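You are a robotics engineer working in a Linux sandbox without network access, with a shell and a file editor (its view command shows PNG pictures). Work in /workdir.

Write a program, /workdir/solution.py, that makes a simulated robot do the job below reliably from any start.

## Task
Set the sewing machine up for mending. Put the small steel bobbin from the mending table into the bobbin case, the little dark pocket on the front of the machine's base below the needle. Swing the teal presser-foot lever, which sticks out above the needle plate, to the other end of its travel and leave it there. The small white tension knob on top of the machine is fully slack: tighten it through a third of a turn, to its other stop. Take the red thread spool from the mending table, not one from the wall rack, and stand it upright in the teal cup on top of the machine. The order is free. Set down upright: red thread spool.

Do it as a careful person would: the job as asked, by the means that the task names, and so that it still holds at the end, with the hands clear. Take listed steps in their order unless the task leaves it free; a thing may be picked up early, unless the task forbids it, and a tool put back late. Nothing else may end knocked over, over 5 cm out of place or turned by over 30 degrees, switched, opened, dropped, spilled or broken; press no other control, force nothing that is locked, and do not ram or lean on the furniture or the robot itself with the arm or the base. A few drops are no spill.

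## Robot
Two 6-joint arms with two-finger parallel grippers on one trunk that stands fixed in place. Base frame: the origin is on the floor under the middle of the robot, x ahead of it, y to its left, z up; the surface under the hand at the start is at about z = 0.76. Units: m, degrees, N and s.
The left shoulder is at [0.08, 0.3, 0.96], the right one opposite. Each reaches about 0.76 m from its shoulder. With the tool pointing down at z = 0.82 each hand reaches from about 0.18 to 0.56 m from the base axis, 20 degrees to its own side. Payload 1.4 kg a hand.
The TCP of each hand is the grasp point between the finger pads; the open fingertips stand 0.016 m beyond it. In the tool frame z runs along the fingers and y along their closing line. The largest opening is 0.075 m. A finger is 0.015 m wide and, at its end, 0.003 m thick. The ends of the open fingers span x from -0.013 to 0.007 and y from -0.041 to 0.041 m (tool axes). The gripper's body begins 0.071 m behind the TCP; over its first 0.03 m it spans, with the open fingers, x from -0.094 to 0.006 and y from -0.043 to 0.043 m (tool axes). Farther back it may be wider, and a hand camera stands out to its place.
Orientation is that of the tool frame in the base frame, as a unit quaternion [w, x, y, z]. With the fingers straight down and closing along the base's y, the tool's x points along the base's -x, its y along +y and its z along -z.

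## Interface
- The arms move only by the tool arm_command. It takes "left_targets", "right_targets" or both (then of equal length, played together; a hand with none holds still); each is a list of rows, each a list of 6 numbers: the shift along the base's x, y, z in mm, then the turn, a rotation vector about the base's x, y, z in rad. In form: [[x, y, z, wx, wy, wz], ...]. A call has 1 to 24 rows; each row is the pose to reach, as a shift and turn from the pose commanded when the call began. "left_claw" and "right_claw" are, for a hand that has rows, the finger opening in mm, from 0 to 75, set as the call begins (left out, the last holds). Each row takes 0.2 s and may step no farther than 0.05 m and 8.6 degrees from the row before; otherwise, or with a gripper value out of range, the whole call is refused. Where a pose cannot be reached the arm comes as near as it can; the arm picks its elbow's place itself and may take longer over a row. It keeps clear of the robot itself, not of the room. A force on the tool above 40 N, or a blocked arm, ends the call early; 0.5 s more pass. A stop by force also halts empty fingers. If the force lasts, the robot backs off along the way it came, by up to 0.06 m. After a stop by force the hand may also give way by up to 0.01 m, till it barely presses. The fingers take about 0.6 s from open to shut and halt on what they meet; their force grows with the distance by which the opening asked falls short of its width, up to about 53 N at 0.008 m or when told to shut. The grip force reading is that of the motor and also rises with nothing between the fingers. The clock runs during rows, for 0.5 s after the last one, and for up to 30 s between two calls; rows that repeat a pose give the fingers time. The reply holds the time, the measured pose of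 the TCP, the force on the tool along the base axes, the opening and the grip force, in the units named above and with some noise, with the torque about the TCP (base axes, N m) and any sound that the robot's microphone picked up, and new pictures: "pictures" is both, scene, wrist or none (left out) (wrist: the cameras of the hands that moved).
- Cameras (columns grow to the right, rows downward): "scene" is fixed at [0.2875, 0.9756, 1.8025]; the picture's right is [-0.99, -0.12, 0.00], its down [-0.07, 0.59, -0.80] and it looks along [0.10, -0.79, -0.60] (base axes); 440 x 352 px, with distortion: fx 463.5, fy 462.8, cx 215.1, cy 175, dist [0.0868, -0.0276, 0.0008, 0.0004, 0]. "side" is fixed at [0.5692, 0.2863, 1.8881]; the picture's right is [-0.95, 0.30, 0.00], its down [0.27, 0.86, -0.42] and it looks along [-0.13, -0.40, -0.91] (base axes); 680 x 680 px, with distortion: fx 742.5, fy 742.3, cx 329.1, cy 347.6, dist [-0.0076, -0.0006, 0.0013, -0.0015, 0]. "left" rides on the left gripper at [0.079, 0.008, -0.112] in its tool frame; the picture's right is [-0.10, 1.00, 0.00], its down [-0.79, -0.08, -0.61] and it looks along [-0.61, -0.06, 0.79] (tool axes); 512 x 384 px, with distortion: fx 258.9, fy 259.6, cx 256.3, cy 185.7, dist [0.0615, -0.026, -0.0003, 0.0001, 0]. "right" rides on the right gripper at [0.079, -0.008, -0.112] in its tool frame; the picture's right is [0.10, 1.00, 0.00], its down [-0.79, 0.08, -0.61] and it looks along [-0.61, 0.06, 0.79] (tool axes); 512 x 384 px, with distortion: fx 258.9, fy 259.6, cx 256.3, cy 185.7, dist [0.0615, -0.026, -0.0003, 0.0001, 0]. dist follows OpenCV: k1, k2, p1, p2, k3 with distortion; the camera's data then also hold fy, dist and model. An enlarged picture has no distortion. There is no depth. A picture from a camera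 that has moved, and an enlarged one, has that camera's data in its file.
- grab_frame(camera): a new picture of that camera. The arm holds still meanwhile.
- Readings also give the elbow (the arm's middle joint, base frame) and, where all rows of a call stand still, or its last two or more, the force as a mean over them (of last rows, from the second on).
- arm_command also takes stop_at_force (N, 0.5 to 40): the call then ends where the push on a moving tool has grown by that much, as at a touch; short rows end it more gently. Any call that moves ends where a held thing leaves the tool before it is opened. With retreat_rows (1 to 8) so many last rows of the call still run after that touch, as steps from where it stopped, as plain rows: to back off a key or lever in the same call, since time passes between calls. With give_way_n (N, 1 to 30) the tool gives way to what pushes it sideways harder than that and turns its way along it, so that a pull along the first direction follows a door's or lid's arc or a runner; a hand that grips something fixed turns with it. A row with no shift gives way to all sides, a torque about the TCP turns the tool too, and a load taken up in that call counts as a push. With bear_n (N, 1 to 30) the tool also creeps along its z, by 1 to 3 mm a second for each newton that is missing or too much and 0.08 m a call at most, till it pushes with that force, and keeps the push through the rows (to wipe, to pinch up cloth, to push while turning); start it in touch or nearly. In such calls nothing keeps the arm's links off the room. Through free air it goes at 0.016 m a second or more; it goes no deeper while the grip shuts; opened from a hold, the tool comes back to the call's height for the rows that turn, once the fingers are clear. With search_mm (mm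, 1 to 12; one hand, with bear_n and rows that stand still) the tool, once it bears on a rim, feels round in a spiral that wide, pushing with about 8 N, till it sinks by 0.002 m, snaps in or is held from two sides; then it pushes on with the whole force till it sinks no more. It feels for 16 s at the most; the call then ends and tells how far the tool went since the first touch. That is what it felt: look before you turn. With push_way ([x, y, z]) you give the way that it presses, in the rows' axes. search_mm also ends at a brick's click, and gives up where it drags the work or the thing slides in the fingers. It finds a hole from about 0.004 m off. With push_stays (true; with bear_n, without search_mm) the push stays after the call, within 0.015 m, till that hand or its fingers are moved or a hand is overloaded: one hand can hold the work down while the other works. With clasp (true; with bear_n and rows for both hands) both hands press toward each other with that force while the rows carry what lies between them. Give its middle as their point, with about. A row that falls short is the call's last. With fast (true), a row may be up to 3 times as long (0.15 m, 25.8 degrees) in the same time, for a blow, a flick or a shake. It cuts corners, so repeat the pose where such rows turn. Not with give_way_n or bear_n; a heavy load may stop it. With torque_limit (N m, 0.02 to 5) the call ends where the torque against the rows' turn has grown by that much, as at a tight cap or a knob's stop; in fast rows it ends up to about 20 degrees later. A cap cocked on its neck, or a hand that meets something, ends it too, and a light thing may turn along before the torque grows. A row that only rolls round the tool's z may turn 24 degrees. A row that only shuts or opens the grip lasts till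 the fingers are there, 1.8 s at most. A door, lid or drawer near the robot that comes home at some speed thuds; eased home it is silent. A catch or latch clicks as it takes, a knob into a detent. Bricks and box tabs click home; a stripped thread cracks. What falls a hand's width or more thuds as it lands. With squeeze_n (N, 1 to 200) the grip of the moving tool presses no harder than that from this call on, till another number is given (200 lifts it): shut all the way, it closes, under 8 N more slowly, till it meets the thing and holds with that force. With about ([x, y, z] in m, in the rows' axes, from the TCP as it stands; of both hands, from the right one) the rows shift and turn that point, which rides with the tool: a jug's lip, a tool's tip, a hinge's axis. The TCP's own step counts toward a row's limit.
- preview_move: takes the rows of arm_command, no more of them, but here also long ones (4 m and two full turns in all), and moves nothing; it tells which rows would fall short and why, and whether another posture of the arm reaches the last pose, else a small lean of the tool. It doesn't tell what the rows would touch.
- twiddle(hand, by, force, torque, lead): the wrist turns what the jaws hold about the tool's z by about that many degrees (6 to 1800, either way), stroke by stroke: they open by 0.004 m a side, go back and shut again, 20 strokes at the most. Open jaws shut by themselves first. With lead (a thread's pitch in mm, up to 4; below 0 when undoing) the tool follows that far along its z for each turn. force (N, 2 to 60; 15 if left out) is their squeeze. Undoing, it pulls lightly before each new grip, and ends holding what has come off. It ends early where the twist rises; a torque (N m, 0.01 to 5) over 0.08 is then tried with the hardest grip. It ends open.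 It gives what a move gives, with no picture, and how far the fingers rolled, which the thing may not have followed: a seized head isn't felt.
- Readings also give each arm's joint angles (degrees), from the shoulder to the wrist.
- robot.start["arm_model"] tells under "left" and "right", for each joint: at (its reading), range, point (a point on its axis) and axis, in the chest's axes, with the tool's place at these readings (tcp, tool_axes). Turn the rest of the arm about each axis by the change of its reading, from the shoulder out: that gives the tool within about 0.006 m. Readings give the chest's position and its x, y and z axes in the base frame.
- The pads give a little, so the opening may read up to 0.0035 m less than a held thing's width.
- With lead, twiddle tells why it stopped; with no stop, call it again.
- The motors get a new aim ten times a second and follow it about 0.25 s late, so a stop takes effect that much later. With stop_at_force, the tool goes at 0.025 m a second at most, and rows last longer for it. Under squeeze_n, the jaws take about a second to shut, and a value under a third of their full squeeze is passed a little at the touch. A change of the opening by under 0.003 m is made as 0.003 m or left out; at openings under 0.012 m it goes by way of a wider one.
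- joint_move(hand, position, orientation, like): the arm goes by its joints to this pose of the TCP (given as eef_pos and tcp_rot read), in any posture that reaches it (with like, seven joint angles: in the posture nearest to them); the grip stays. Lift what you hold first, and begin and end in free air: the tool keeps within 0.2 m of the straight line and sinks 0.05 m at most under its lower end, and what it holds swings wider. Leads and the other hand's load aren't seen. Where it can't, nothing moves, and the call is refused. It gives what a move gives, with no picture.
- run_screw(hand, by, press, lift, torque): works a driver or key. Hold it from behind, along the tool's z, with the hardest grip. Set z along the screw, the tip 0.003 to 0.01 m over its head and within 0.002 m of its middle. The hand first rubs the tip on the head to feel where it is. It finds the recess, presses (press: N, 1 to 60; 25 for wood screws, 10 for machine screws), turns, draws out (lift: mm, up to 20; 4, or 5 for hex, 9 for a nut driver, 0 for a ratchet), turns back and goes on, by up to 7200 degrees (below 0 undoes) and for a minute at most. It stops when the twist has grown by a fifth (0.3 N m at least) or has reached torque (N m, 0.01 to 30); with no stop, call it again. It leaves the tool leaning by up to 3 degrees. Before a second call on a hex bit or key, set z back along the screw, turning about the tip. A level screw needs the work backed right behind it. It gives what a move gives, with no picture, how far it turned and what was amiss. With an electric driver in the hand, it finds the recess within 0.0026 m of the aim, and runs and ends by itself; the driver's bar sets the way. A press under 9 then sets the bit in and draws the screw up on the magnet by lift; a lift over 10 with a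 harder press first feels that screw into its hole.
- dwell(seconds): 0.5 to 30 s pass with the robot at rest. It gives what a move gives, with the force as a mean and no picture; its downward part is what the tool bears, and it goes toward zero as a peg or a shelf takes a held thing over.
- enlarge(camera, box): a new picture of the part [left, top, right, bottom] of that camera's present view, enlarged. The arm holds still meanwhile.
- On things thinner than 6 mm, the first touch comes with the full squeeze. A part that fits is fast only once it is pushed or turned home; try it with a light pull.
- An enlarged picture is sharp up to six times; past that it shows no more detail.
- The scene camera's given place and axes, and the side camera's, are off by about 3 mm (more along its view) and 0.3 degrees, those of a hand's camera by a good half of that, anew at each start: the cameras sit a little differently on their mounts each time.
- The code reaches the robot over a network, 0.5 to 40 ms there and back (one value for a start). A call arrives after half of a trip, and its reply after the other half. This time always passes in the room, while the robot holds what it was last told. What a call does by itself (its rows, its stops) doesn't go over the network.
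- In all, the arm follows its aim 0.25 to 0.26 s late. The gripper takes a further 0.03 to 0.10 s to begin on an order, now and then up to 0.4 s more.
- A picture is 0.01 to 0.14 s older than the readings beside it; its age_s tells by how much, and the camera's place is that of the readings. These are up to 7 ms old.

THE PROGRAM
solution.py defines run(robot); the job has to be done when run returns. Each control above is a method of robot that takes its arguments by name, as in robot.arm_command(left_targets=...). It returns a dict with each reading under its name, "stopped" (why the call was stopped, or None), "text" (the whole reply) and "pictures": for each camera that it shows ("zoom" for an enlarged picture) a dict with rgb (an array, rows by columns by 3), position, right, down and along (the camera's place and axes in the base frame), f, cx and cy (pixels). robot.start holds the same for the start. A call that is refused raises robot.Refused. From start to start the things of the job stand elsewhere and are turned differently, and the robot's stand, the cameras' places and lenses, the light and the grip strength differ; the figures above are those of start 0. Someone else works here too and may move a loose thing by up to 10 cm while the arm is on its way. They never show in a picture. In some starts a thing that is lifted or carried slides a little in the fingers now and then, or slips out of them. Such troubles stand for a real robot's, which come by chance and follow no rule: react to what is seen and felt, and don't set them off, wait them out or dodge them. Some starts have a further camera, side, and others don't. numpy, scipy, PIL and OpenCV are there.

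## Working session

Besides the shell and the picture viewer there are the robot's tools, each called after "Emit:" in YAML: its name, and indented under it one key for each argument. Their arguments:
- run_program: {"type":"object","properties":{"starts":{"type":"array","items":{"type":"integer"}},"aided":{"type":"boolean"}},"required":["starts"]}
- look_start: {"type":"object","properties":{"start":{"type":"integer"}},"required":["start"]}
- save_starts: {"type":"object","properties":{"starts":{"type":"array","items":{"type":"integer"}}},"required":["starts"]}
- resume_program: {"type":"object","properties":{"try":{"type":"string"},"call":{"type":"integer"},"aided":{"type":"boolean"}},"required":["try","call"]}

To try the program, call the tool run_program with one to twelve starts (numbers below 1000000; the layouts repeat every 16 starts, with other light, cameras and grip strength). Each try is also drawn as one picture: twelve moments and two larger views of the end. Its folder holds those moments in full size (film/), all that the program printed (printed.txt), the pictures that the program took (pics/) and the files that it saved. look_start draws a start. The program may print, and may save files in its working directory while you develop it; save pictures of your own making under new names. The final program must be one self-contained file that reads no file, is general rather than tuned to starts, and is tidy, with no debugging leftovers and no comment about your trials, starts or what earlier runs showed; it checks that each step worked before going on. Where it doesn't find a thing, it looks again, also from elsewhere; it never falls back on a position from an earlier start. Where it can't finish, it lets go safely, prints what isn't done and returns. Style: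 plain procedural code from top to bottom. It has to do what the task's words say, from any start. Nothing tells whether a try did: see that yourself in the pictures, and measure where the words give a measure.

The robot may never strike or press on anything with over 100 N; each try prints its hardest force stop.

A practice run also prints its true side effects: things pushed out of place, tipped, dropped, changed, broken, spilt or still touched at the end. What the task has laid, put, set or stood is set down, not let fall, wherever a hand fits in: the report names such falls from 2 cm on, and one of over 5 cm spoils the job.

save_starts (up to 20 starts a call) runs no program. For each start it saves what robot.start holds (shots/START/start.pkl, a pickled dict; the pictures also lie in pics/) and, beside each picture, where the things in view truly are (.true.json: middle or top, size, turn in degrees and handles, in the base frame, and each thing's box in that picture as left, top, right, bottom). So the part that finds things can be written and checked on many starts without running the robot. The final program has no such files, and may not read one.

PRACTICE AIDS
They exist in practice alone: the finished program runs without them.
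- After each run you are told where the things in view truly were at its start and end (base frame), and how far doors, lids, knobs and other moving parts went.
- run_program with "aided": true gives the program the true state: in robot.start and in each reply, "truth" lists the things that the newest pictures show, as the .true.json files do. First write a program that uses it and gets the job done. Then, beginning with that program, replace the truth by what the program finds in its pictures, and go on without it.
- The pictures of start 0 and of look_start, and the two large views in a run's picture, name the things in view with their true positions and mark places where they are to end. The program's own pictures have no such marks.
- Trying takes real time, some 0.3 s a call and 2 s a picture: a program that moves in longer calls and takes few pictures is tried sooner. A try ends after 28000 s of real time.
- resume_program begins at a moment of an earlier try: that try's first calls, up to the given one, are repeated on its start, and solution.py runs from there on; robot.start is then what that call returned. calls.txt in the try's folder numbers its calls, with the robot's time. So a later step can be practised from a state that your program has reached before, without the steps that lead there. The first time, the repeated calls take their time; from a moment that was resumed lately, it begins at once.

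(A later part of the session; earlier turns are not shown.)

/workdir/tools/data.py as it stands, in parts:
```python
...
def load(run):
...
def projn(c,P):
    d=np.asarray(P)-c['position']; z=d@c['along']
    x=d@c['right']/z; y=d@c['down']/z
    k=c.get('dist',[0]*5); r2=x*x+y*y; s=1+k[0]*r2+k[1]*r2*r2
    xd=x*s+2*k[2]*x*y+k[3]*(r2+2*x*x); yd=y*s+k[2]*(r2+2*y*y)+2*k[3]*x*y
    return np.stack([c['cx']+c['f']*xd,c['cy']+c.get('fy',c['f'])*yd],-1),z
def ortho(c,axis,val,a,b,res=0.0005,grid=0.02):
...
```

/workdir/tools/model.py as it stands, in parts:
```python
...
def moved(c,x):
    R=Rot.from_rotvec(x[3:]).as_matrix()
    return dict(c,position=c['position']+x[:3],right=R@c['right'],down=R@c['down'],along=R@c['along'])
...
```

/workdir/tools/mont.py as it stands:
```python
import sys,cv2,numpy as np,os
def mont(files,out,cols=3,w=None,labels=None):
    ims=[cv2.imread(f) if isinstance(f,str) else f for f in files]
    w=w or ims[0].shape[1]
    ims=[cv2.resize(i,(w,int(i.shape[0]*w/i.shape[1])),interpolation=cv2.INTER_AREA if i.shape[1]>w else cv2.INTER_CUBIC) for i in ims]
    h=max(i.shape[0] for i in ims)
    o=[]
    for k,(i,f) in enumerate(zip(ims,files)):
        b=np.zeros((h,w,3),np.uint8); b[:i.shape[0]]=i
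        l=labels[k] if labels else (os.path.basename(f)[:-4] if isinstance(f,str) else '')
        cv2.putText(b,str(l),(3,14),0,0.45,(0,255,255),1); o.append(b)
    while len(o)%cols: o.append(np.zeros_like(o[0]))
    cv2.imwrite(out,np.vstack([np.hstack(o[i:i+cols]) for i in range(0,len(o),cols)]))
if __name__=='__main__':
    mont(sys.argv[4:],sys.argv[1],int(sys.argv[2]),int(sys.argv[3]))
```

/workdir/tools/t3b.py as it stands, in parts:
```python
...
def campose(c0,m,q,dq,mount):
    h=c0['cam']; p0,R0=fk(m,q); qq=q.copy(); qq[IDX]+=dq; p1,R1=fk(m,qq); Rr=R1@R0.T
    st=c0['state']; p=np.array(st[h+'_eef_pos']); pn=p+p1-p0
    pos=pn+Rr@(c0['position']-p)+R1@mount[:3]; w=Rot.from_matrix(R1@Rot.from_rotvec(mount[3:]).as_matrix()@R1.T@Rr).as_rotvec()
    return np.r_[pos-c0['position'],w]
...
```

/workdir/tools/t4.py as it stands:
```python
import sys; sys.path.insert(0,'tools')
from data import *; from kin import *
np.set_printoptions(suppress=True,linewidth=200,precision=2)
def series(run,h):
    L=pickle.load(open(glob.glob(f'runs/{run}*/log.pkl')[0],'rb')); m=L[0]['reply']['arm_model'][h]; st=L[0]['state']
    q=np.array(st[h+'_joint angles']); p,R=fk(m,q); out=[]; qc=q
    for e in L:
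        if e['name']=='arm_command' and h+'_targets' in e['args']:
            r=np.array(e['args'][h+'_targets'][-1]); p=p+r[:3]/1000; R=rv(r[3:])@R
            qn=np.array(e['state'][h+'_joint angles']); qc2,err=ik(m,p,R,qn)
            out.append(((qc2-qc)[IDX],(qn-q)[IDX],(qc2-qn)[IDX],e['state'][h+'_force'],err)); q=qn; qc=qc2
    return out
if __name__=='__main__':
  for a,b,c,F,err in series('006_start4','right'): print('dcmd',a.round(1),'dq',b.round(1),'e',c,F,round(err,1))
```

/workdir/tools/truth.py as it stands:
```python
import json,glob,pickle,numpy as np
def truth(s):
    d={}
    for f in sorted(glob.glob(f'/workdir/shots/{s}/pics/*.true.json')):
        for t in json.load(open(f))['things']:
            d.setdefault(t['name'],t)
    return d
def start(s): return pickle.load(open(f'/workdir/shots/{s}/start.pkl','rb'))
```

Emit:
run_program:
  starts: [4]
  aided: true

```text
start 4: the program ran to its end; ended at 90 s after 99 calls; force stops 0; side effects: none; picture: runs/007_start4/film.png
truly, at the start (base frame, m): wound bobbin middle [0.468, -0.094, 0.766], turned -4.0 degrees; sewing machine bobbin case top [0.543, 0.046, 0.792], turned -90.0 degrees; sewing machine foot lever middle [0.589, 0.002, 0.948], turned to 0.0 degrees (shut 0.0, open 35.0); sewing machine tension dial middle [0.658, -0.04, 1.06], turned to 0.0 degrees (shut 0.0, open 120.0); red thread spool middle [0.463, -0.252, 0.787], turned 27.0 degrees; sewing machine spool cup top [0.668, -0.19, 1.052], turned -90.0 degrees; blue thread spool middle [0.448, -0.35, 0.787], turned 0.0 degrees; white thread spool middle [0.458, -0.39, 0.787], turned 0.0 degrees; denim patch middle [0.447, 0.243, 0.761], its own corners [[0.488, 0.166, 0.761], [0.513, 0.292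, 0.761], [0.408, 0.319, 0.761], [0.384, 0.193, 0.761]], 100% lying open; sewing machine power switch middle [0.556, -0.25, 0.796], turned to -0.0 degrees (shut 0.0, open 20.0); sewing machine stitch dial middle [0.581, -0.225, 0.9], turned to 0.0 degrees (shut 0.0, open 120.0); bobbin winder spindle middle [0.6, -0.48, 0.8], turned to -0.0 degrees (shut 0.0, open 360.0); sewing machine hand wheel middle [0.658, -0.302, 1.0], turned to -0.0 degrees (shut 0.0, open 360.0); bobbin winder button middle [0.56, -0.52, 0.797], slid to -0.0 (shut 0.0, open 0.003); bobbin winder middle [0.588, -0.52, 0.788], turned -90.0 degrees; sewing machine middle [0.633, -0.1, 0.916], turned -90.0 degrees
truly, at the end (base frame, m): wound bobbin middle [0.468, -0.094, 0.766], turned -4.0 degrees; sewing machine bobbin case top [0.543, 0.046, 0.792], turned -90.0 degrees; sewing machine foot lever middle [0.589, 0.002, 0.948], turned to 0.0 degrees (shut 0.0, open 35.0); sewing machine tension dial middle [0.658, -0.04, 1.06], turned to 0.0 degrees (shut 0.0, open 120.0); red thread spool middle [0.463, -0.252, 0.787], turned 27.0 degrees; sewing machine spool cup top [0.668, -0.19, 1.052], turned -90.0 degrees; denim patch middle [0.447, 0.243, 0.761], its own corners [[0.488, 0.166, 0.761], [0.513, 0.292, 0.761], [0.408, 0.319, 0.761], [0.384, 0.193, 0.761]], 100% lying open; sewing machine stitch dial middle [0.581, -0.225, 0.9], turned to 0.0 degrees (shut 0.0, open 120.0); sewing machine middle [0.633, -0.1, 0.916], turned -90.0 degrees; sewing machine start button middle [0.604, 0.048, 0.94], slid to -0.0 (shut 0.0, open 0.003); sewing machine power switch middle [0.556, -0.25, 0.796], turned to -0.0 degrees (shut 0.0, open 20.0); sewing machine needle bar middle [0.636, 0.046,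 0.914], slid to -0.0 (shut 0.0, open 0.024); sewing machine presser foot middle [0.652, 0.046, 0.869], slid to 0.0 (shut 0.0, open 0.013); blue thread spool middle [0.448, -0.35, 0.787], turned 0.0 degrees; sewing machine hand wheel middle [0.658, -0.302, 1.0], turned to -0.0 degrees (shut 0.0, open 360.0); white thread spool middle [0.458, -0.39, 0.787], turned 0.0 degrees
truly, parts that move: sewing machine foot lever turns from 0 (shut) to 35 (open) degrees: 0 at the start, 0 to 0 on the way, 0 at the end; sewing machine tension dial turns from 0 (shut) to 120 (open) degrees: 0 at the start, 0 to 0 on the way, 0 at the end; sewing machine power switch turns from 0 (shut) to 20 (open) degrees: -0 at the start, -0 to -0 on the way, -0 at the end; sewing machine stitch dial turns from 0 (shut) to 120 (open) degrees: 0 at the start, 0 to 0 on the way, 0 at the end; bobbin winder spindle turns from 0 (shut) to 360 (open) degrees: -0 at the start, -0 to -0 on the way, -0 at the end; sewing machine hand wheel turns from 0 (shut) to 360 (open) degrees: -0 at the start, -0 to -0 on the way, -0 at the end; bobbin winder button slides from 0 (shut) to 3 (open) mm: -0 at the start, -0 to -0 on the way, -0 at the end; sewing machine start button slides from 0 (shut) to 3 (open) mm: -0 at the start, -0 to -0 on the way, -0 at the end
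```

```bash
cd /workdir; python3 - <<'E'
import sys; sys.path.insert(0,'tools')
from t4 import *
s=series('007_start4','right')
L=pickle.load(open('runs/007_start4/log.pkl','rb')); P=np.array([e['state']['right_eef_pos'] for e in L])*1000
for i,(a,b,c,F,err) in enumerate(s[:51]): print(i,'dc',a.round(1),'e',c.round(1),'dp',(P[i+1]-P[i]).round(1))
E
```

```text
0 dc [ 15.3 -28.2   5.7 -22.5   3.5   4.2] e [ 0.7 -0.5  0.3 -0.4  0.7  0.4] dp [ 54.7  96.8 163. ]
1 dc [ -4.6  36.2 -58.3  -5.7  -2.7  -3.6] e [-0.3  0.7 -0.4  0.1 -0.5 -0.3] dp [204.5  17.1 138.7]
2 dc [-0.  -0.6  1.8 -1.2  0.   0. ] e [-0.2  0.3 -0.   0.  -0.5 -0.4] dp [ 1.6  0.  -4.8]
3 dc [-0.  -0.6  1.7 -1.1 -0.  -0. ] e [-0.2 -0.3  0.2 -0.3 -0.5 -0.3] dp [ 1.4 -0.2 -7.7]
4 dc [-0.  -0.5  1.6 -1.1  0.  -0. ] e [-0.2 -0.7  0.3 -0.3 -0.5 -0.3] dp [ 1.4  0.4 -7. ]
5 dc [ 0.  -0.5  1.5 -1.1  0.   0. ] e [-0.2 -0.7 -0.4  0.1 -0.5 -0.3] dp [ 0.3 -0.3 -5.6]
6 dc [ 0.  -0.5  1.5 -1.   0.   0. ] e [-0.2 -0.8  0.3 -0.3 -0.5 -0.3] dp [ 0.1  0.4 -1. ]
7 dc [-0.  -0.4  1.4 -1.  -0.  -0. ] e [-0.2 -0.8  0.2 -0.3 -0.5 -0.3] dp [ 0.2 -0.1 -4.2]
8 dc [-0.  -0.4  1.3 -1.  -0.  -0. ] e [-0.1 -1.   0.6 -0.5 -0.  -0.3] dp [ 0.3  0.1 -2. ]
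9 dc [ 0. -0.  0. -0.  0.  0.] e [-0.  -1.   0.6 -0.5 -0.  -0.3] dp [ 0.1 -0.1 -0.3]
10 dc [ 0.   0.4 -1.3  1.   0.   0. ] e [-0.  -0.6 -0.4  0.2 -0.  -0.3] dp [-0.3 -0.3  1.2]
11 dc [-0.   0.4 -1.4  1.  -0.  -0. ] e [-0.1 -0.3 -0.7  0.6 -0.  -0.3] dp [-0.6  0.2  5.8]
12 dc [ 0.   0.5 -1.5  1.   0.   0. ] e [-0.1  0.  -0.2  0.4 -0.  -0.3] dp [-1.5 -0.2  9.4]
13 dc [ 0.   0.5 -1.5  1.1  0.  -0. ] e [-0.1  0.4 -0.8  0.7 -0.  -0.3] dp [-1.1  0.2  4. ]
14 dc [-0.   0.5 -1.6  1.1  0.  -0. ] e [-0.1  0.6 -0.4  0.5 -0.  -0.3] dp [-0.6  0.1  6.9]
15 dc [ 0.   0.6 -1.7  1.1  0.   0. ] e [-0.1  0.5 -0.4  0.5 -0.  -0.3] dp [-0.1  0.1  2.1]
16 dc [-0.   0.6 -1.8  1.2 -0.  -0. ] e [-0.1  0.7 -0.4  0.3 -0.  -0.3] dp [-0.4 -1.   4.3]
17 dc [-0. -0.  0.  0. -0. -0.] e [-0.1  0.7 -0.4  0.4 -0.  -0.3] dp [0.  0.  0.2]
18 dc [-0.4 -0.2  0.4 -0.2 -0.3 -0.1] e [-0.2  0.4  0.1  0.2  0.  -0.3] dp [ 0.4 -2.2 -0.3]
19 dc [-0.4 -0.2  0.4 -0.2 -0.3 -0.1] e [-0.   0.2  0.2  0.1 -0.  -0.3] dp [ 0.4 -3.8  0.2]
20 dc [-0.4 -0.2  0.4 -0.1 -0.3 -0.1] e [-0.1  0.   0.6 -0.  -0.1 -0.3] dp [ 0.6 -2.6  0.1]
21 dc [-0.4 -0.2  0.3 -0.1 -0.4 -0.1] e [-0.1 -0.1  0.2 -0.1 -0.1 -0.3] dp [ 0.5 -3.5 -4.2]
22 dc [-0.4 -0.2  0.3 -0.1 -0.4 -0.1] e [ 0.1 -0.3  0.5 -0.1  0.  -0.2] dp [ 0.6 -3.9 -1.1]
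23 dc [-0.4 -0.2  0.3 -0.1 -0.4 -0.1] e [-0.1 -0.5  0.8 -0.3 -0.1 -0.3] dp [ 0.4 -1.3  0. ]
24 dc [-0.4 -0.2  0.3 -0.1 -0.4 -0.1] e [-0.2 -0.5  0.4 -0.2 -0.1 -0.4] dp [ 0.5 -2.3 -3.2]
25 dc [ 0. -0.  0. -0.  0. -0.] e [-0.2 -0.5  0.4 -0.2 -0.2 -0.4] dp [ 0.  -0.1 -0.1]
26 dc [ 0.4  0.2 -0.3  0.1  0.4  0.1] e [-0.  -0.4  0.1 -0.1  0.2 -0.2] dp [-0.3  2.   0. ]
27 dc [ 0.4  0.2 -0.3  0.1  0.4  0.1] e [ 0.3 -0.3  0.1 -0.1  0.4 -0.1] dp [0.2 0.9 0.2]
28 dc [ 0.4  0.2 -0.3  0.1  0.4  0.1] e [ 0.1 -0.1 -0.1  0.   0.4 -0. ] dp [-0.9  4.1  1.2]
29 dc [ 0.4  0.2 -0.3  0.1  0.4  0.1] e [ 0.2  0.   0.3  0.1  0.4 -0. ] dp [-0.6  1.9  4.5]
30 dc [ 0.4  0.2 -0.4  0.1  0.3  0.1] e [ 0.3  0.3 -0.2  0.2  0.5  0.1] dp [-0.3  2.1  0. ]
31 dc [ 0.4  0.2 -0.4  0.2  0.3  0.1] e [ 0.3  0.5 -0.5  0.4  0.5  0.2] dp [-0.4  2.9 -0.4]
32 dc [ 0.4  0.2 -0.4  0.2  0.3  0.1] e [ 0.4  0.6 -0.6  0.4  0.6  0.3] dp [-0.3  2.8  0.5]
33 dc [-0. -0.  0. -0. -0. -0.] e [ 0.3  0.6 -0.6  0.4  0.6  0.3] dp [0.  0.2 0. ]
34 dc [ 0.1 -1.2  2.  -0.8  0.1  0. ] e [ 0.2 -0.4  0.9 -0.3  0.4  0.3] dp [-0.6  1.5 -1.9]
35 dc [ 0.1 -1.1  1.9 -0.7  0.1  0. ] e [ 0.1 -1.1  0.3 -0.4  0.4  0.4] dp [ -0.6   0.7 -11.7]
36 dc [ 0.1 -1.1  1.8 -0.7  0.1  0. ] e [ 0.2 -1.   0.6 -0.4  0.5  0.4] dp [-3.4 -0.5  3.4]
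37 dc [ 0.1 -1.   1.7 -0.6  0.1  0. ] e [ 0.3 -0.7 -0.1 -0.2  0.5  0.4] dp [-3.6 -0.8 -1.4]
38 dc [ 0.1 -1.   1.6 -0.6  0.1  0. ] e [ 0.3 -0.8 -0.1 -0.2  0.5  0.4] dp [-2.9  0.   0. ]
39 dc [ 0.1 -1.   1.5 -0.5  0.1  0. ] e [ 0.3 -1.   0.3 -0.3  0.6  0.3] dp [-2.4 -0.2  1.2]
40 dc [ 0.1 -0.9  1.4 -0.5  0.1  0. ] e [ 0.3 -1.1  0.7 -0.5  0.6  0.4] dp [-2.6  0.3 -0.1]
41 dc [0. 0. 0. 0. 0. 0.] e [ 0.3 -1.1  0.7 -0.5  0.6  0.4] dp [-0.1  0.1 -0.1]
42 dc [-0.1  0.9 -1.4  0.5 -0.1 -0. ] e [ 0.2 -0.3 -0.5 -0.1  0.4  0.3] dp [0.2 0.4 1.4]
43 dc [-0.1  1.  -1.5  0.5 -0.1 -0. ] e [ 0.1  0.5 -0.4  0.3  0.3  0.3] dp [ 1.  -0.1  9.3]
44 dc [-0.1  1.  -1.6  0.6 -0.1 -0. ] e [ 0.1  0.4 -0.3  0.4  0.2  0.3] dp [2.9 0.7 0.5]
45 dc [-0.1  1.  -1.7  0.6 -0.1 -0. ] e [ 0.1  0.8 -0.8  0.6  0.3  0.3] dp [ 2.7 -0.2  0.6]
46 dc [-0.1  1.1 -1.8  0.7 -0.1 -0. ] e [ 0.   0.6 -0.3  0.4  0.2  0.3] dp [ 3.4 -0.2  0.6]
47 dc [-0.1  1.1 -1.9  0.7 -0.1 -0. ] e [ 0.1  0.8 -0.8  0.7  0.1  0.2] dp [ 2.3  0.2 -0.3]
48 dc [-0.1  1.2 -2.   0.8 -0.1 -0. ] e [-0.   0.8 -0.7  0.5  0.1  0.2] dp [2.8 0.2 0.5]
49 dc [0. 0. 0. 0. 0. 0.] e [-0.   0.8 -0.7  0.5  0.1  0.2] dp [0.  0.  0.2]
50 dc [ 18.4 -24.3  88.7 -45.8   6.6   5.4] e [ 0.1  0.2  0.6 -0.1  0.3  0.1] dp [-201.    88.7 -286.7]
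```

```bash
cd /workdir; python3 - <<'E'
import sys,os; sys.path.insert(0,'tools')
from truth import *; from data import *
g=np.stack(np.meshgrid(np.arange(-0.25,0.3,0.01),np.arange(0.15,0.6,0.01),np.arange(0.2,0.6,0.01),indexing='ij'),-1).reshape(-1,3)
yes=np.zeros(len(g)); no=np.zeros(len(g))
for s in os.listdir('shots'):
    st=start(s); O=np.array(truth(s)['sewing machine bobbin case']['top'])-[-0.105,0.146,0.032]
    for n in('scene','side'):
        c=st['pictures'][n]; im=c['rgb'].astype(int); gr=(im[...,1]-np.maximum(im[...,0],im[...,2])>8); dark=im.max(-1)<55
        uv,z=projn(c,g+O); u=uv.round().astype(int); ok=(u[:,0]>=0)&(u[:,1]>=0)&(u[:,0]<im.shape[1])&(u[:,1]<im.shape[0])
        yes[ok]+=gr[u[ok,1],u[ok,0]]; no[ok]+=~gr[u[ok,1],u[ok,0]]&~dark[u[ok,1],u[ok,0]]
k=(yes>10)&(yes>4*no)
for z in np.arange(0.2,0.6,0.03):
    p=g[k&(abs(g[:,2]-z)<0.011)]
    if len(p): print(round(z,2),p.min(0)[:2].round(2),p.max(0)[:2].round(2),len(p))
E
python3 - <<'E'
import sys,os; sys.path.insert(0,'/workdir/tools'); os.chdir('/workdir')
from data import *; from model import *; from mont import mont
X={k:x for k,x,n in pickle.load(open('tmp/poses.pkl','rb'))}
ims=[]
for run,tag,cam in [('006_start4','low','side'),('006_start12','low','side'),('006_start1000','low','side'),('006_start4','l2z','left')]:
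    V,T,L=load(run); v=[v for v in V if v['tag']==tag and v['cam']==cam][0]; c=moved(v,X[run+(cam if cam=='side' else tag[:-1])])
    if cam=='side': ims.append(ortho(c,'z',0.047,(0.12,0.172),(-0.132,-0.08),0.00013,0.005))
    else: ims.append(ortho(c,'x',-0.1205,(0.12,0.172),(0.012,0.064),0.00013,0.005))
for run,tag,cam in [('006_start1000','top','side'),('006_start12','top','side')]:
    V,T,L=load(run); v=[v for v in V if v['tag']==tag and v['cam']==cam][0]; c=moved(v,X[run+cam])
    ims.append(ortho(c,'z',0.312,(0.034,0.086),(-0.016,0.036),0.00013,0.005))
ims.append(ortho(c,'z',0.312,(-0.116,-0.064),(-0.006,0.046),0.00013,0.005))
V,T,L=load('006_start21'); v=[v for v in V if v['tag']=='l5z'][0]; ims.append(ortho(moved(v,X['006_start21l5']),'x',0.01,(0.034,0.086),(0.275,0.327),0.00013,0.005))
mont(ims,'tmp/m.png',4,400)
E
```

```text
0.2 [-0.02  0.45] [-0.02  0.45] 1
0.23 [-0.04  0.4 ] [-0.01  0.45] 34
0.26 [-0.08  0.32] [0.   0.47] 175
0.29 [-0.09  0.29] [0.   0.45] 315
0.32 [-0.11  0.27] [0.   0.43] 382
0.35 [-0.12  0.27] [-0.01  0.41] 372
0.38 [-0.11  0.27] [-0.01  0.39] 284
0.41 [-0.11  0.29] [0.01 0.38] 176
0.44 [-0.07  0.31] [0.   0.36] 64
0.47 [-0.04  0.33] [-0.03  0.34] 3
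0.5 [0.27 0.3 ] [0.27 0.31] 3
0.53 [0.26 0.29] [0.27 0.31] 7
```

View /workdir/tmp/m.png

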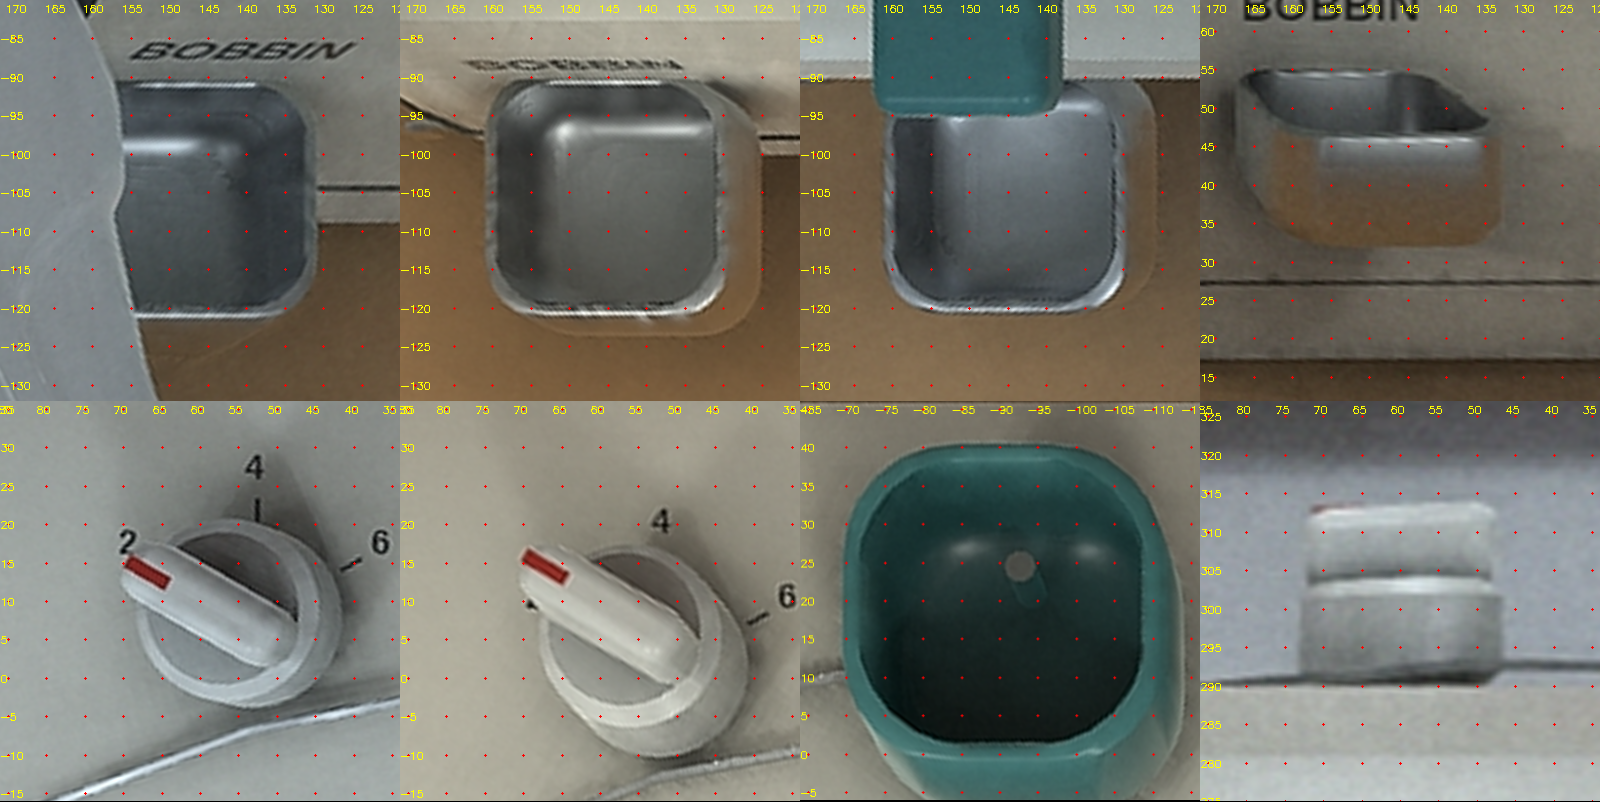

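```bash
cd /workdir; mkdir -p src; cat > src/a_geometry.py <<'E'
"""Set the sewing machine up for mending.

All places are given in the machine's frame, in metres: the origin is on the table under the
middle of the machine's base, x points from its front to its back, y to its needle end, z up.
The arms' readings are some way off, so each hand camera keeps matching the machine's outline
and from that tells where its hand truly is.
"""
from types import SimpleNamespace as Record

import cv2
import numpy as np
from scipy.spatial.transform import Rotation


class Trouble(Exception):
    """A step cannot go on as planned."""


# ---------------------------------------------------------------- geometry

UP = np.array([0.0, 0.0, 1.0])
inverse = np.linalg.inv
length = np.linalg.norm


def frame(position=(0, 0, 0), turn=(0, 0, 0)):
    pose = np.eye(4)
    pose[:3, :3] = cv2.Rodrigues(np.array(turn, float))[0]
    pose[:3, 3] = position
    return pose


def apply(pose, points):
    return np.asarray(points) @ pose[:3, :3].T + pose[:3, 3]


def difference(goal, pose):
    """Shift and rotation vector that lead from pose to goal."""
    turn = Rotation.from_matrix(goal[:3, :3] @ pose[:3, :3].T).as_rotvec()
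    return np.r_[goal[:3, 3] - pose[:3, 3], turn]


def shifted(pose, shift, turn=(0, 0, 0)):
    result = frame(turn=turn) @ pose
    result[:3, 3] = pose[:3, 3] + shift
    return result


def hand_pose(place, yaw, tilt, point=(0, 0, 0)):
    """Tool pose with level jaws that brings a point of the tool to a place.

    The fingers point down at tilt 0 and level at tilt 90, towards the heading yaw (degrees).
    """
    pose = frame(place, np.radians(yaw) * UP) @ frame(turn=(0, np.radians(180 - tilt), 0))
    return pose @ frame(-np.array(point))


def rounded(x0, x1, y0, y1, radius=0.0):
    """Corner points of a rounded rectangle."""
    centres = [(x1 - radius, y1 - radius), (x0 + radius, y1 - radius),
               (x0 + radius, y0 + radius), (x1 - radius, y0 + radius)]
    angles = np.linspace(0, np.pi / 2, 7 if radius else 1)
    return np.array([(x + radius * np.cos(a + k * np.pi / 2), y + radius * np.sin(a + k * np.pi / 2))
                     for k, (x, y) in enumerate(centres) for a in angles])


def circle(x, y, radius):
    angles = np.arange(28) * np.pi / 14
    return np.c_[x + radius * np.cos(angles), y + radius * np.sin(angles)]


def solid(axis, *sections):
    """Corner points in metres of a convex body, from (level, section) pairs in millimetres."""
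    return np.vstack([np.insert(section, axis, level, axis=1) for level, section in sections]) / 1000


def prism(axis, low, high, section):
    return solid(axis, (low, section), (high, section))


# ---------------------------------------------------------------- the things of the job
# A shape is a convex body and the colour channel in which it stands out from what is around it.

TABLE_HEIGHT = 0.76
KNOB = np.array([0.010, 0.060, 0.290])
CUP_FLOOR = np.array([0.020, -0.090, 0.292])
CUP_DEPTH = 0.020
CASE_FLOOR = np.array([-0.105, 0.146, 0.032])
CASE_DEPTH = 0.015
LEVER_PIVOT = np.array([0.0, 0.102, 0.188])
LEVER_LENGTH = 0.080
LEVER_TRAVEL = 35.0
POINTER_SLACK, POINTER_TIGHT = 60.0, -60.0

MACHINE = [
    ("teal", solid(0, (-48.1, rounded(-50, 160, 236, 262)))),
    ("teal", solid(2, (290.5, rounded(3.3, 36.7, -106.7, -73.3, 10.5)),
                   (296.5, rounded(-0.8, 40.8, -110.8, -69.2, 14.6)),
                   (311.6, rounded(-0.8, 40.8, -110.8, -69.2, 14.6)))),
    ("teal", prism(0, -60, -70, circle(-125, 140, 19.4))),
    ("teal", solid(1, (-195, circle(10, 240, 39.3)), (-209, circle(10, 240, 39.3)),
                   (-214.8, circle(10, 240, 33.4)))),
    ("red", solid(0, (-92.8, rounded(-158.4, -141.6, 24.4, 47.9)))),
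    ("green", prism(0, -46.2, -42.6, rounded(137.5, 158.5, 172.5, 187.5, 2))),
    ("dark", solid(2, (70.5, rounded(-49.7, 40.5, 99.8, 185)))),
    ("plain", solid(2, (1.7, rounded(-90, 90, -195, 195, 24.5)), (62, rounded(-90, 90, -195, 195, 24.5)),
                    (70, rounded(-85.5, 85.5, -190.5, 190.5, 20)))),
    ("seam", np.array([[-0.0904, -0.165, 0.0139], [-0.0904, 0.165, 0.0139]])),
]
MACHINE_BLOCKS = np.array([[[-86, -188, 4], [86, 188, 68]], [[-55, -180, 60], [65, -70, 205]],
                           [[-45, -175, 205], [60, 165, 281]], [[-37, -175, 205], [55, 160, 289]],
                           [[-38, 118, 160], [55, 168, 205]]]) / 1000
PADDLE = [("teal", prism(2, -3.4, 3.4, rounded(-91.7, -68.6, -9.4, 9.4, 3)))]
SPOOL_HEIGHT, SPOOL_RADIUS = 0.055, 0.015
SPOOL = [("red", prism(2, 3, 52, circle(0, 0, 13.3))),
         ("plain", prism(2, 52, 55, circle(0, 0, 14.8))),
         ("plain", prism(2, 0, 3, circle(0, 0, 14.8)))]
BOBBIN = [("plain", prism(2, 0, 11.5, circle(0, 0, 10.3)))]


def finger_tips(gap):
    """The ends of both fingers in the tool frame."""
    tip = solid(2, (16, rounded(-5, 5, 0, 2.5)), (-8, rounded(-25, 6, 1.5, 6.5)))
    return [("dark", (tip + [0, gap / 2, 0]) * [1, side, 1]) for side in (-1, 1)]


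def gripper_bodies(gap):
    """Generous hulls of the fingers and the palm in the tool frame."""
    finger = solid(2, (18, rounded(-7, 7, -1.2, 4)), (-8, rounded(-27, 8, 0, 8)),
                   (-58, rounded(-90, 8, 2, 34)), (-68, rounded(-90, 8, 2, 34)))
    palm = prism(2, -60, -75, rounded(-90, 12, -60, 60))
    return [(finger + [0, gap / 2, 0]) * [1, side, 1] for side in (-1, 1)] + [palm]
E
cat > src/b_vision.py <<'E'


# ---------------------------------------------------------------- pictures and outline matching

def project(picture, points):
    """Pixels of points that are given in the camera's frame."""
    return points[..., :2] / np.maximum(points[..., 2:], 1e-3) * picture.focal + picture.centre


def sample(image, pixels):
    pixels = np.atleast_2d(pixels[..., 0]), np.atleast_2d(pixels[..., 1])
    return cv2.remap(image, pixels[0].astype("f4"), pixels[1].astype("f4"), cv2.INTER_LINEAR,
                     borderMode=cv2.BORDER_REPLICATE)


def colour_channels(rgb):
    image = cv2.GaussianBlur(rgb.astype("f4"), (0, 0), 0.8)
    some = image[::4, ::4].reshape(-1, 3)
    neutral = (some.mean(1) > 90) & (np.ptp(some, axis=1) < 0.22 * some.mean(1))
    white = np.median(some[neutral], 0) if neutral.mean() > 0.03 else np.full(3, 160.0)
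    red, green, blue = cv2.split(image * (160 / white).astype("f4"))
    light = (red + green + blue) / 3
    return {"teal": np.clip(np.minimum((green + blue) / 2 - red, 2 * (green - red)), 0, None),
            "red": np.clip(red - green - 1.3 * np.abs(green - blue), 0, None),
            "green": 1.5 * np.clip(green - np.maximum(red, blue), 0, None),
            "plain": -np.abs((green + blue) / 2 - red),
            "dark": -light, "seam": light}


def prepare(raw):
    """An undistorted picture with its camera's data; blind marks pixels that are not to be used."""
    rgb = raw["rgb"]
    height, width = rgb.shape[:2]
    focal, centre = np.array([raw["f"], raw.get("fy", raw["f"])]), np.array([raw["cx"], raw["cy"]])
    blind = np.zeros((height, width), "f4")
    if raw.get("dist") is not None:
        lens = np.array([[focal[0], 0, centre[0]], [0, focal[1], centre[1]], [0, 0, 1]])
        u, v = cv2.initUndistortRectifyMap(lens, np.array(raw["dist"], float), None, lens,
                                           (width, height), cv2.CV_32FC1)
        rgb = cv2.remap(rgb, u, v, cv2.INTER_CUBIC, borderMode=cv2.BORDER_REPLICATE)
        blind[(u < 1) | (v < 1) | (u > width - 2) | (v > height - 2)] = 1
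    blind[[0, 1, -2, -1], :] = blind[:, [0, 1, -2, -1]] = 1
    pose = frame(raw["position"])
    pose[:3, :3] = Rotation.from_matrix(np.c_[raw["right"], raw["down"], raw["along"]]).as_matrix()
    return Record(rgb=rgb, focal=focal, centre=centre, pose=pose, blind=blind,
                  channels=colour_channels(rgb))


def cover(picture, view, bodies, margin=0):
    """The pixels that convex bodies cover; view leads from their frame to the camera's."""
    mask = np.zeros(picture.blind.shape, "u1")
    for body in bodies:
        points = apply(view, body)
        if (points[:, 2] > 0.01).sum() > 2:
            pixels = np.clip(project(picture, points[points[:, 2] > 0.01]), -9000, 9000)
            cv2.fillConvexPoly(mask, cv2.convexHull(pixels.round().astype("i4")), 1)
    return cv2.dilate(mask, np.ones((2 * margin + 1,) * 2, "u1")).astype("f4")


def blinded(picture, mask):
    return Record(**dict(vars(picture), blind=np.maximum(picture.blind, mask)))


def behind_blocks(eye, points, blocks):
    rays = eye - points + 1e-9
    near, far = (blocks[:, None, 0] - points) / rays, (blocks[:, None, 1] - points) / rays
    enter, leave = np.minimum(near, far).max(-1), np.maximum(near, far).min(-1)
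    return ((enter < leave) & (leave > 0) & (enter < 1)).any(0)


def outline(picture, view, shapes, blocks=None, spacing=6.0, border=0):
    """Points along the shapes' silhouettes: (channel, points, outward normals in the picture)."""
    eye = inverse(view)[:3, 3]
    size = np.array(picture.blind.shape[::-1])
    result = []
    for channel, body in shapes:
        towards = np.clip(eye, body.min(0), body.max(0)) - eye
        flat = np.ptp(body, axis=0) == 0
        if length(towards) < 0.005 or (flat.sum() == 1 and abs(towards[flat][0]) < 0.2 * length(towards)):
            continue
        ring = body
        if len(body) > 2:
            across = np.linalg.svd(towards[None])[2][1]
            axes = np.array([across, np.cross(towards / length(towards), across)])
            seen = (body - eye) @ axes.T / ((body - eye) @ towards)[:, None]
            hull = cv2.convexHull((seen * 100).astype("f4"), returnPoints=False)[:, 0]
            ring = body[np.r_[hull, hull[0]]]
        run = np.r_[0, np.cumsum(length(np.diff(ring, axis=0), axis=1))]
        along = np.linspace(0, run[-1], 500)
        points = np.array([np.interp(along, run, column) for column in ring.T]).T
        in_camera = apply(view, points)
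        pixels = project(picture, in_camera)
        steps = np.diff(pixels, axis=0)
        usable = (in_camera[1:, 2] > 0.03) & (np.abs(pixels[1:] - size / 2) < size / 2 + border).all(1)
        if blocks is not None:
            usable &= ~behind_blocks(eye, points[1:], blocks)
        if not border:
            usable &= sample(picture.blind, pixels[1:])[0] == 0
        travelled = np.cumsum(length(steps, axis=1) * usable)
        chosen = np.flatnonzero(np.diff(travelled // np.clip(travelled[-1] / 16, 2.0, spacing))) + 1
        if len(chosen):
            normals = steps[chosen][:, ::-1] * [1, -1] / length(steps[chosen], axis=1)[:, None]
            result.append((channel, (points[chosen] + points[chosen + 1]) / 2, normals))
    return result


def find_edges(picture, channel, pixels, normals, reach):
    """The best edge within reach along each normal, and whether it is a clear one."""
    offsets = np.arange(-reach - 2, reach + 2.01, 0.5)
    lines = pixels[:, None] + offsets[None, :, None] * normals[:, None]
    aside = normals[:, None, ::-1] * [1.5, -1.5]
    profile = sum(sample(picture.channels[channel], lines + k * aside) for k in (-1, 0, 1)) / 3
    if channel == "seam":
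        strength, least = np.minimum(profile[:, :-6], profile[:, 6:]) - profile[:, 3:-3], 3
    else:
        strength, least = profile[:, :-6] - profile[:, 6:], 8
    offsets = offsets[3:-3]
    best = np.argmax((strength * (1 - 0.4 * (offsets / reach) ** 2))[:, 1:-1], 1) + 1
    for _ in range(3):
        before, peak, after = (strength[np.arange(len(best)), best + k] for k in (-1, 0, 1))
        best = np.clip(best + (after > peak) - (before > peak), 1, len(offsets) - 2)
    before, peak, after = (strength[np.arange(len(best)), best + k] for k in (-1, 0, 1))
    fine = np.clip((before - after) / np.minimum(before - 2 * peak + after, -1e-6), -1, 1) / 4
    found = pixels + (offsets[best] + fine)[:, None] * normals
    clear = (peak > least) & (peak >= before) & (peak >= after) & (sample(picture.blind, found)[0] == 0)
    return found, clear


def twists(view_of, values):
    """How the shapes shift and turn in their own frame with each of the values."""
    back = inverse(view_of(values))
    return np.array([difference(back @ view_of(values + 1e-5 * unit), np.eye(4)) / 1e-5
                     for unit in np.eye(len(values))]).T


def search_widely(picture, shapes, blocks, view_of, mean, covariance, tries):
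    """Likely values, found by scoring random guesses against ever less blurred edges."""
    view, random = view_of(mean), np.random.default_rng(tries)
    parts = outline(picture, view, [s for s in shapes if s[0] != "seam"], blocks, 10.0, 80)
    root = np.linalg.cholesky(covariance)
    twist = twists(view_of, mean) @ root
    basis = np.linalg.svd(twist, full_matrices=False)[2]
    guesses = random.standard_normal((tries, len(basis))) * 1.2
    for blur, spread in ((7, 0.25), (4, 0.1), (2, 0.04), (1.2, 0.0)):
        moves = guesses @ basis @ twist.T
        turns = view[:3, :3] @ Rotation.from_rotvec(moves[:, 3:]).as_matrix()
        shifts = apply(view, moves[:, :3])
        score, slopes = -0.3 * (guesses ** 2).sum(1), {}
        for channel, points, normals in parts:
            if channel not in slopes:
                soft = cv2.GaussianBlur(picture.channels[channel], (0, 0), blur)
                slopes[channel] = [cv2.Sobel(soft, -1, *way) * (1 - picture.blind) * blur / 96
                                   for way in ((1, 0), (0, 1))]
            pixels = project(picture, points @ turns.transpose(0, 2, 1) + shifts[:, None])
            fall = -sum(sample(slope, pixels) * n for slope, n in zip(slopes[channel], normals.T))
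            score += np.clip(fall, 0, 1).sum(1) * (0.4 if channel in ("dark", "plain") else 1.0)
        best = guesses[np.argsort(-score)[:60]]
        guesses = np.vstack([best, np.repeat(best, 40, 0) + spread * random.standard_normal((2400, len(basis)))])
    return mean + root @ (best[0] @ basis)


def match(picture, shapes, blocks, view_of, mean, covariance, tries=0, reach=8):
    """Update a belief about some values so that the shapes, seen by view_of(values), fit the picture.

    The result tells how many outline points lie on an edge (hits) and which share of all they are.
    """
    values = search_widely(picture, shapes, blocks, view_of, mean, covariance, tries) if tries else mean
    twist = twists(view_of, values)
    prior = information = inverse(covariance)
    hits = total = 0
    for reach in (reach, 0.6 * reach + 1, 3.0, 3.0):
        view = view_of(values)
        parts = outline(picture, view, shapes, blocks)
        if not parts:
            break
        edges = [find_edges(picture, channel, project(picture, apply(view, points)), normals, reach)
                 for channel, points, normals in parts]
        points, normals = (np.vstack([part[k] for part in parts]) for k in (1, 2))
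        found, clear = (np.concatenate([edge[k] for edge in edges]) for k in (0, 1))
        for _ in range(4):
            view = view_of(values)
            seen = apply(view, points)
            miss = ((found - project(picture, seen)) * normals).sum(1)
            scale = picture.focal[0] / np.maximum(seen[:, 2], 0.02)
            slope = np.c_[normals, -(normals * seen[:, :2]).sum(1) / seen[:, 2]] * scale[:, None]
            slope = slope @ view[:3, :3]
            jacobian = np.c_[slope, np.cross(points, slope)] @ twist
            weight = clear / (1 + (3 * miss / reach) ** 2) ** 2 / (0.8 + (0.0004 * scale) ** 2)
            information = prior + jacobian.T @ (jacobian * weight[:, None])
            values = values + np.linalg.solve(information, jacobian.T @ (weight * miss) - prior @ (values - mean))
        hits, total = (clear & (np.abs(miss) < 1.0 + 0.0002 * scale)).sum(), len(miss)
    return Record(values=values, covariance=inverse(information), hits=hits, share=hits / max(total, 1),
                  surprise=np.sqrt((values - mean) @ prior @ (values - mean)))
E
cat > tools/dev.py <<'E'
import sys,os,pickle,glob,json,numpy as np,cv2
sys.path.insert(0,'/workdir/tools')
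from mont import mont
np.set_printoptions(suppress=True,linewidth=200,precision=2)
def source(): return ''.join(open(f).read() for f in sorted(glob.glob('/workdir/src/[a-z]_*.py')))
class NS: pass
def core(text=None):
    m=NS(); exec(compile(text or source(),'core','exec'),m.__dict__); return m
def overlay(C,pic,view,shapes,blocks=None,k=1):
    im=cv2.resize(pic.rgb[...,::-1],None,fx=k,fy=k,interpolation=cv2.INTER_CUBIC)
    for ch,P,N in C.outline(pic,view,shapes,blocks):
        uv=C.project(pic,C.apply(view,P)); f,ok=C.find_edges(pic,ch,uv,N,3.)
        for u,g,ff in zip(uv,ok,f): cv2.circle(im,tuple(((u+.5)*k-.5).round().astype(int)),1,(0,255,0) if g and np.linalg.norm(ff-u)<1.3 else (0,0,255),-1)
    cs,_=cv2.findContours(cv2.resize(pic.blind.astype('u1'),None,fx=k,fy=k),1,1); cv2.drawContours(im,cs,-1,(255,128,0),1)
    return im
E
cat > tools/t5.py <<'E'
from dev import *; from truth import *; import time
C=core(); ims=[]; t0=time.time(); E=[]
for s in sorted(map(int,os.listdir('shots'))):
    st=start(s); O=np.array(truth(s)['sewing machine bobbin case']['top'])-[-0.105,0.146,0.032]; row=[]
    for n in('scene','side'):
        p=C.prepare(st['pictures'][n]); vo=lambda v:C.inverse(p.pose)@C.frame(v[:3],v[3]*C.UP)
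        mean=np.array([0.64,-0.03,0.76,0]); cov=np.diag([.06,.1,.004,.12])**2
        r=C.match(p,C.MACHINE,C.MACHINE_BLOCKS,vo,mean,cov,tries=20000,reach=5)
        e=(r.values[:3]-O)*1000; E.append(np.r_[e,np.degrees(r.values[3]),r.hits,r.share])
        if abs(e).max()>12 or r.share<0.4: print(s,n,E[-1]); ims.append(overlay(C,p,vo(r.values),C.MACHINE,C.MACHINE_BLOCKS))
E=np.array(E); print(np.percentile(E,[0,10,50,90,100],axis=0),time.time()-t0)
if ims: mont(ims[:8],'tmp/m.png',4,440)
E
python3 tools/t5.py
```

```text
14 scene [-122.34  286.45    0.62  -10.12   14.      0.16]
[[-122.34   -9.85   -7.82  -10.12   14.      0.16]
 [  -4.08   -3.64   -5.44   -0.29   66.3     0.49]
 [  -0.33    0.48   -2.14   -0.06  101.      0.6 ]
 [   3.02    4.67    0.61    0.12  156.9     0.73]
 [   8.83  286.45    3.82    0.29  199.      0.8 ]] 15.407983779907227
```

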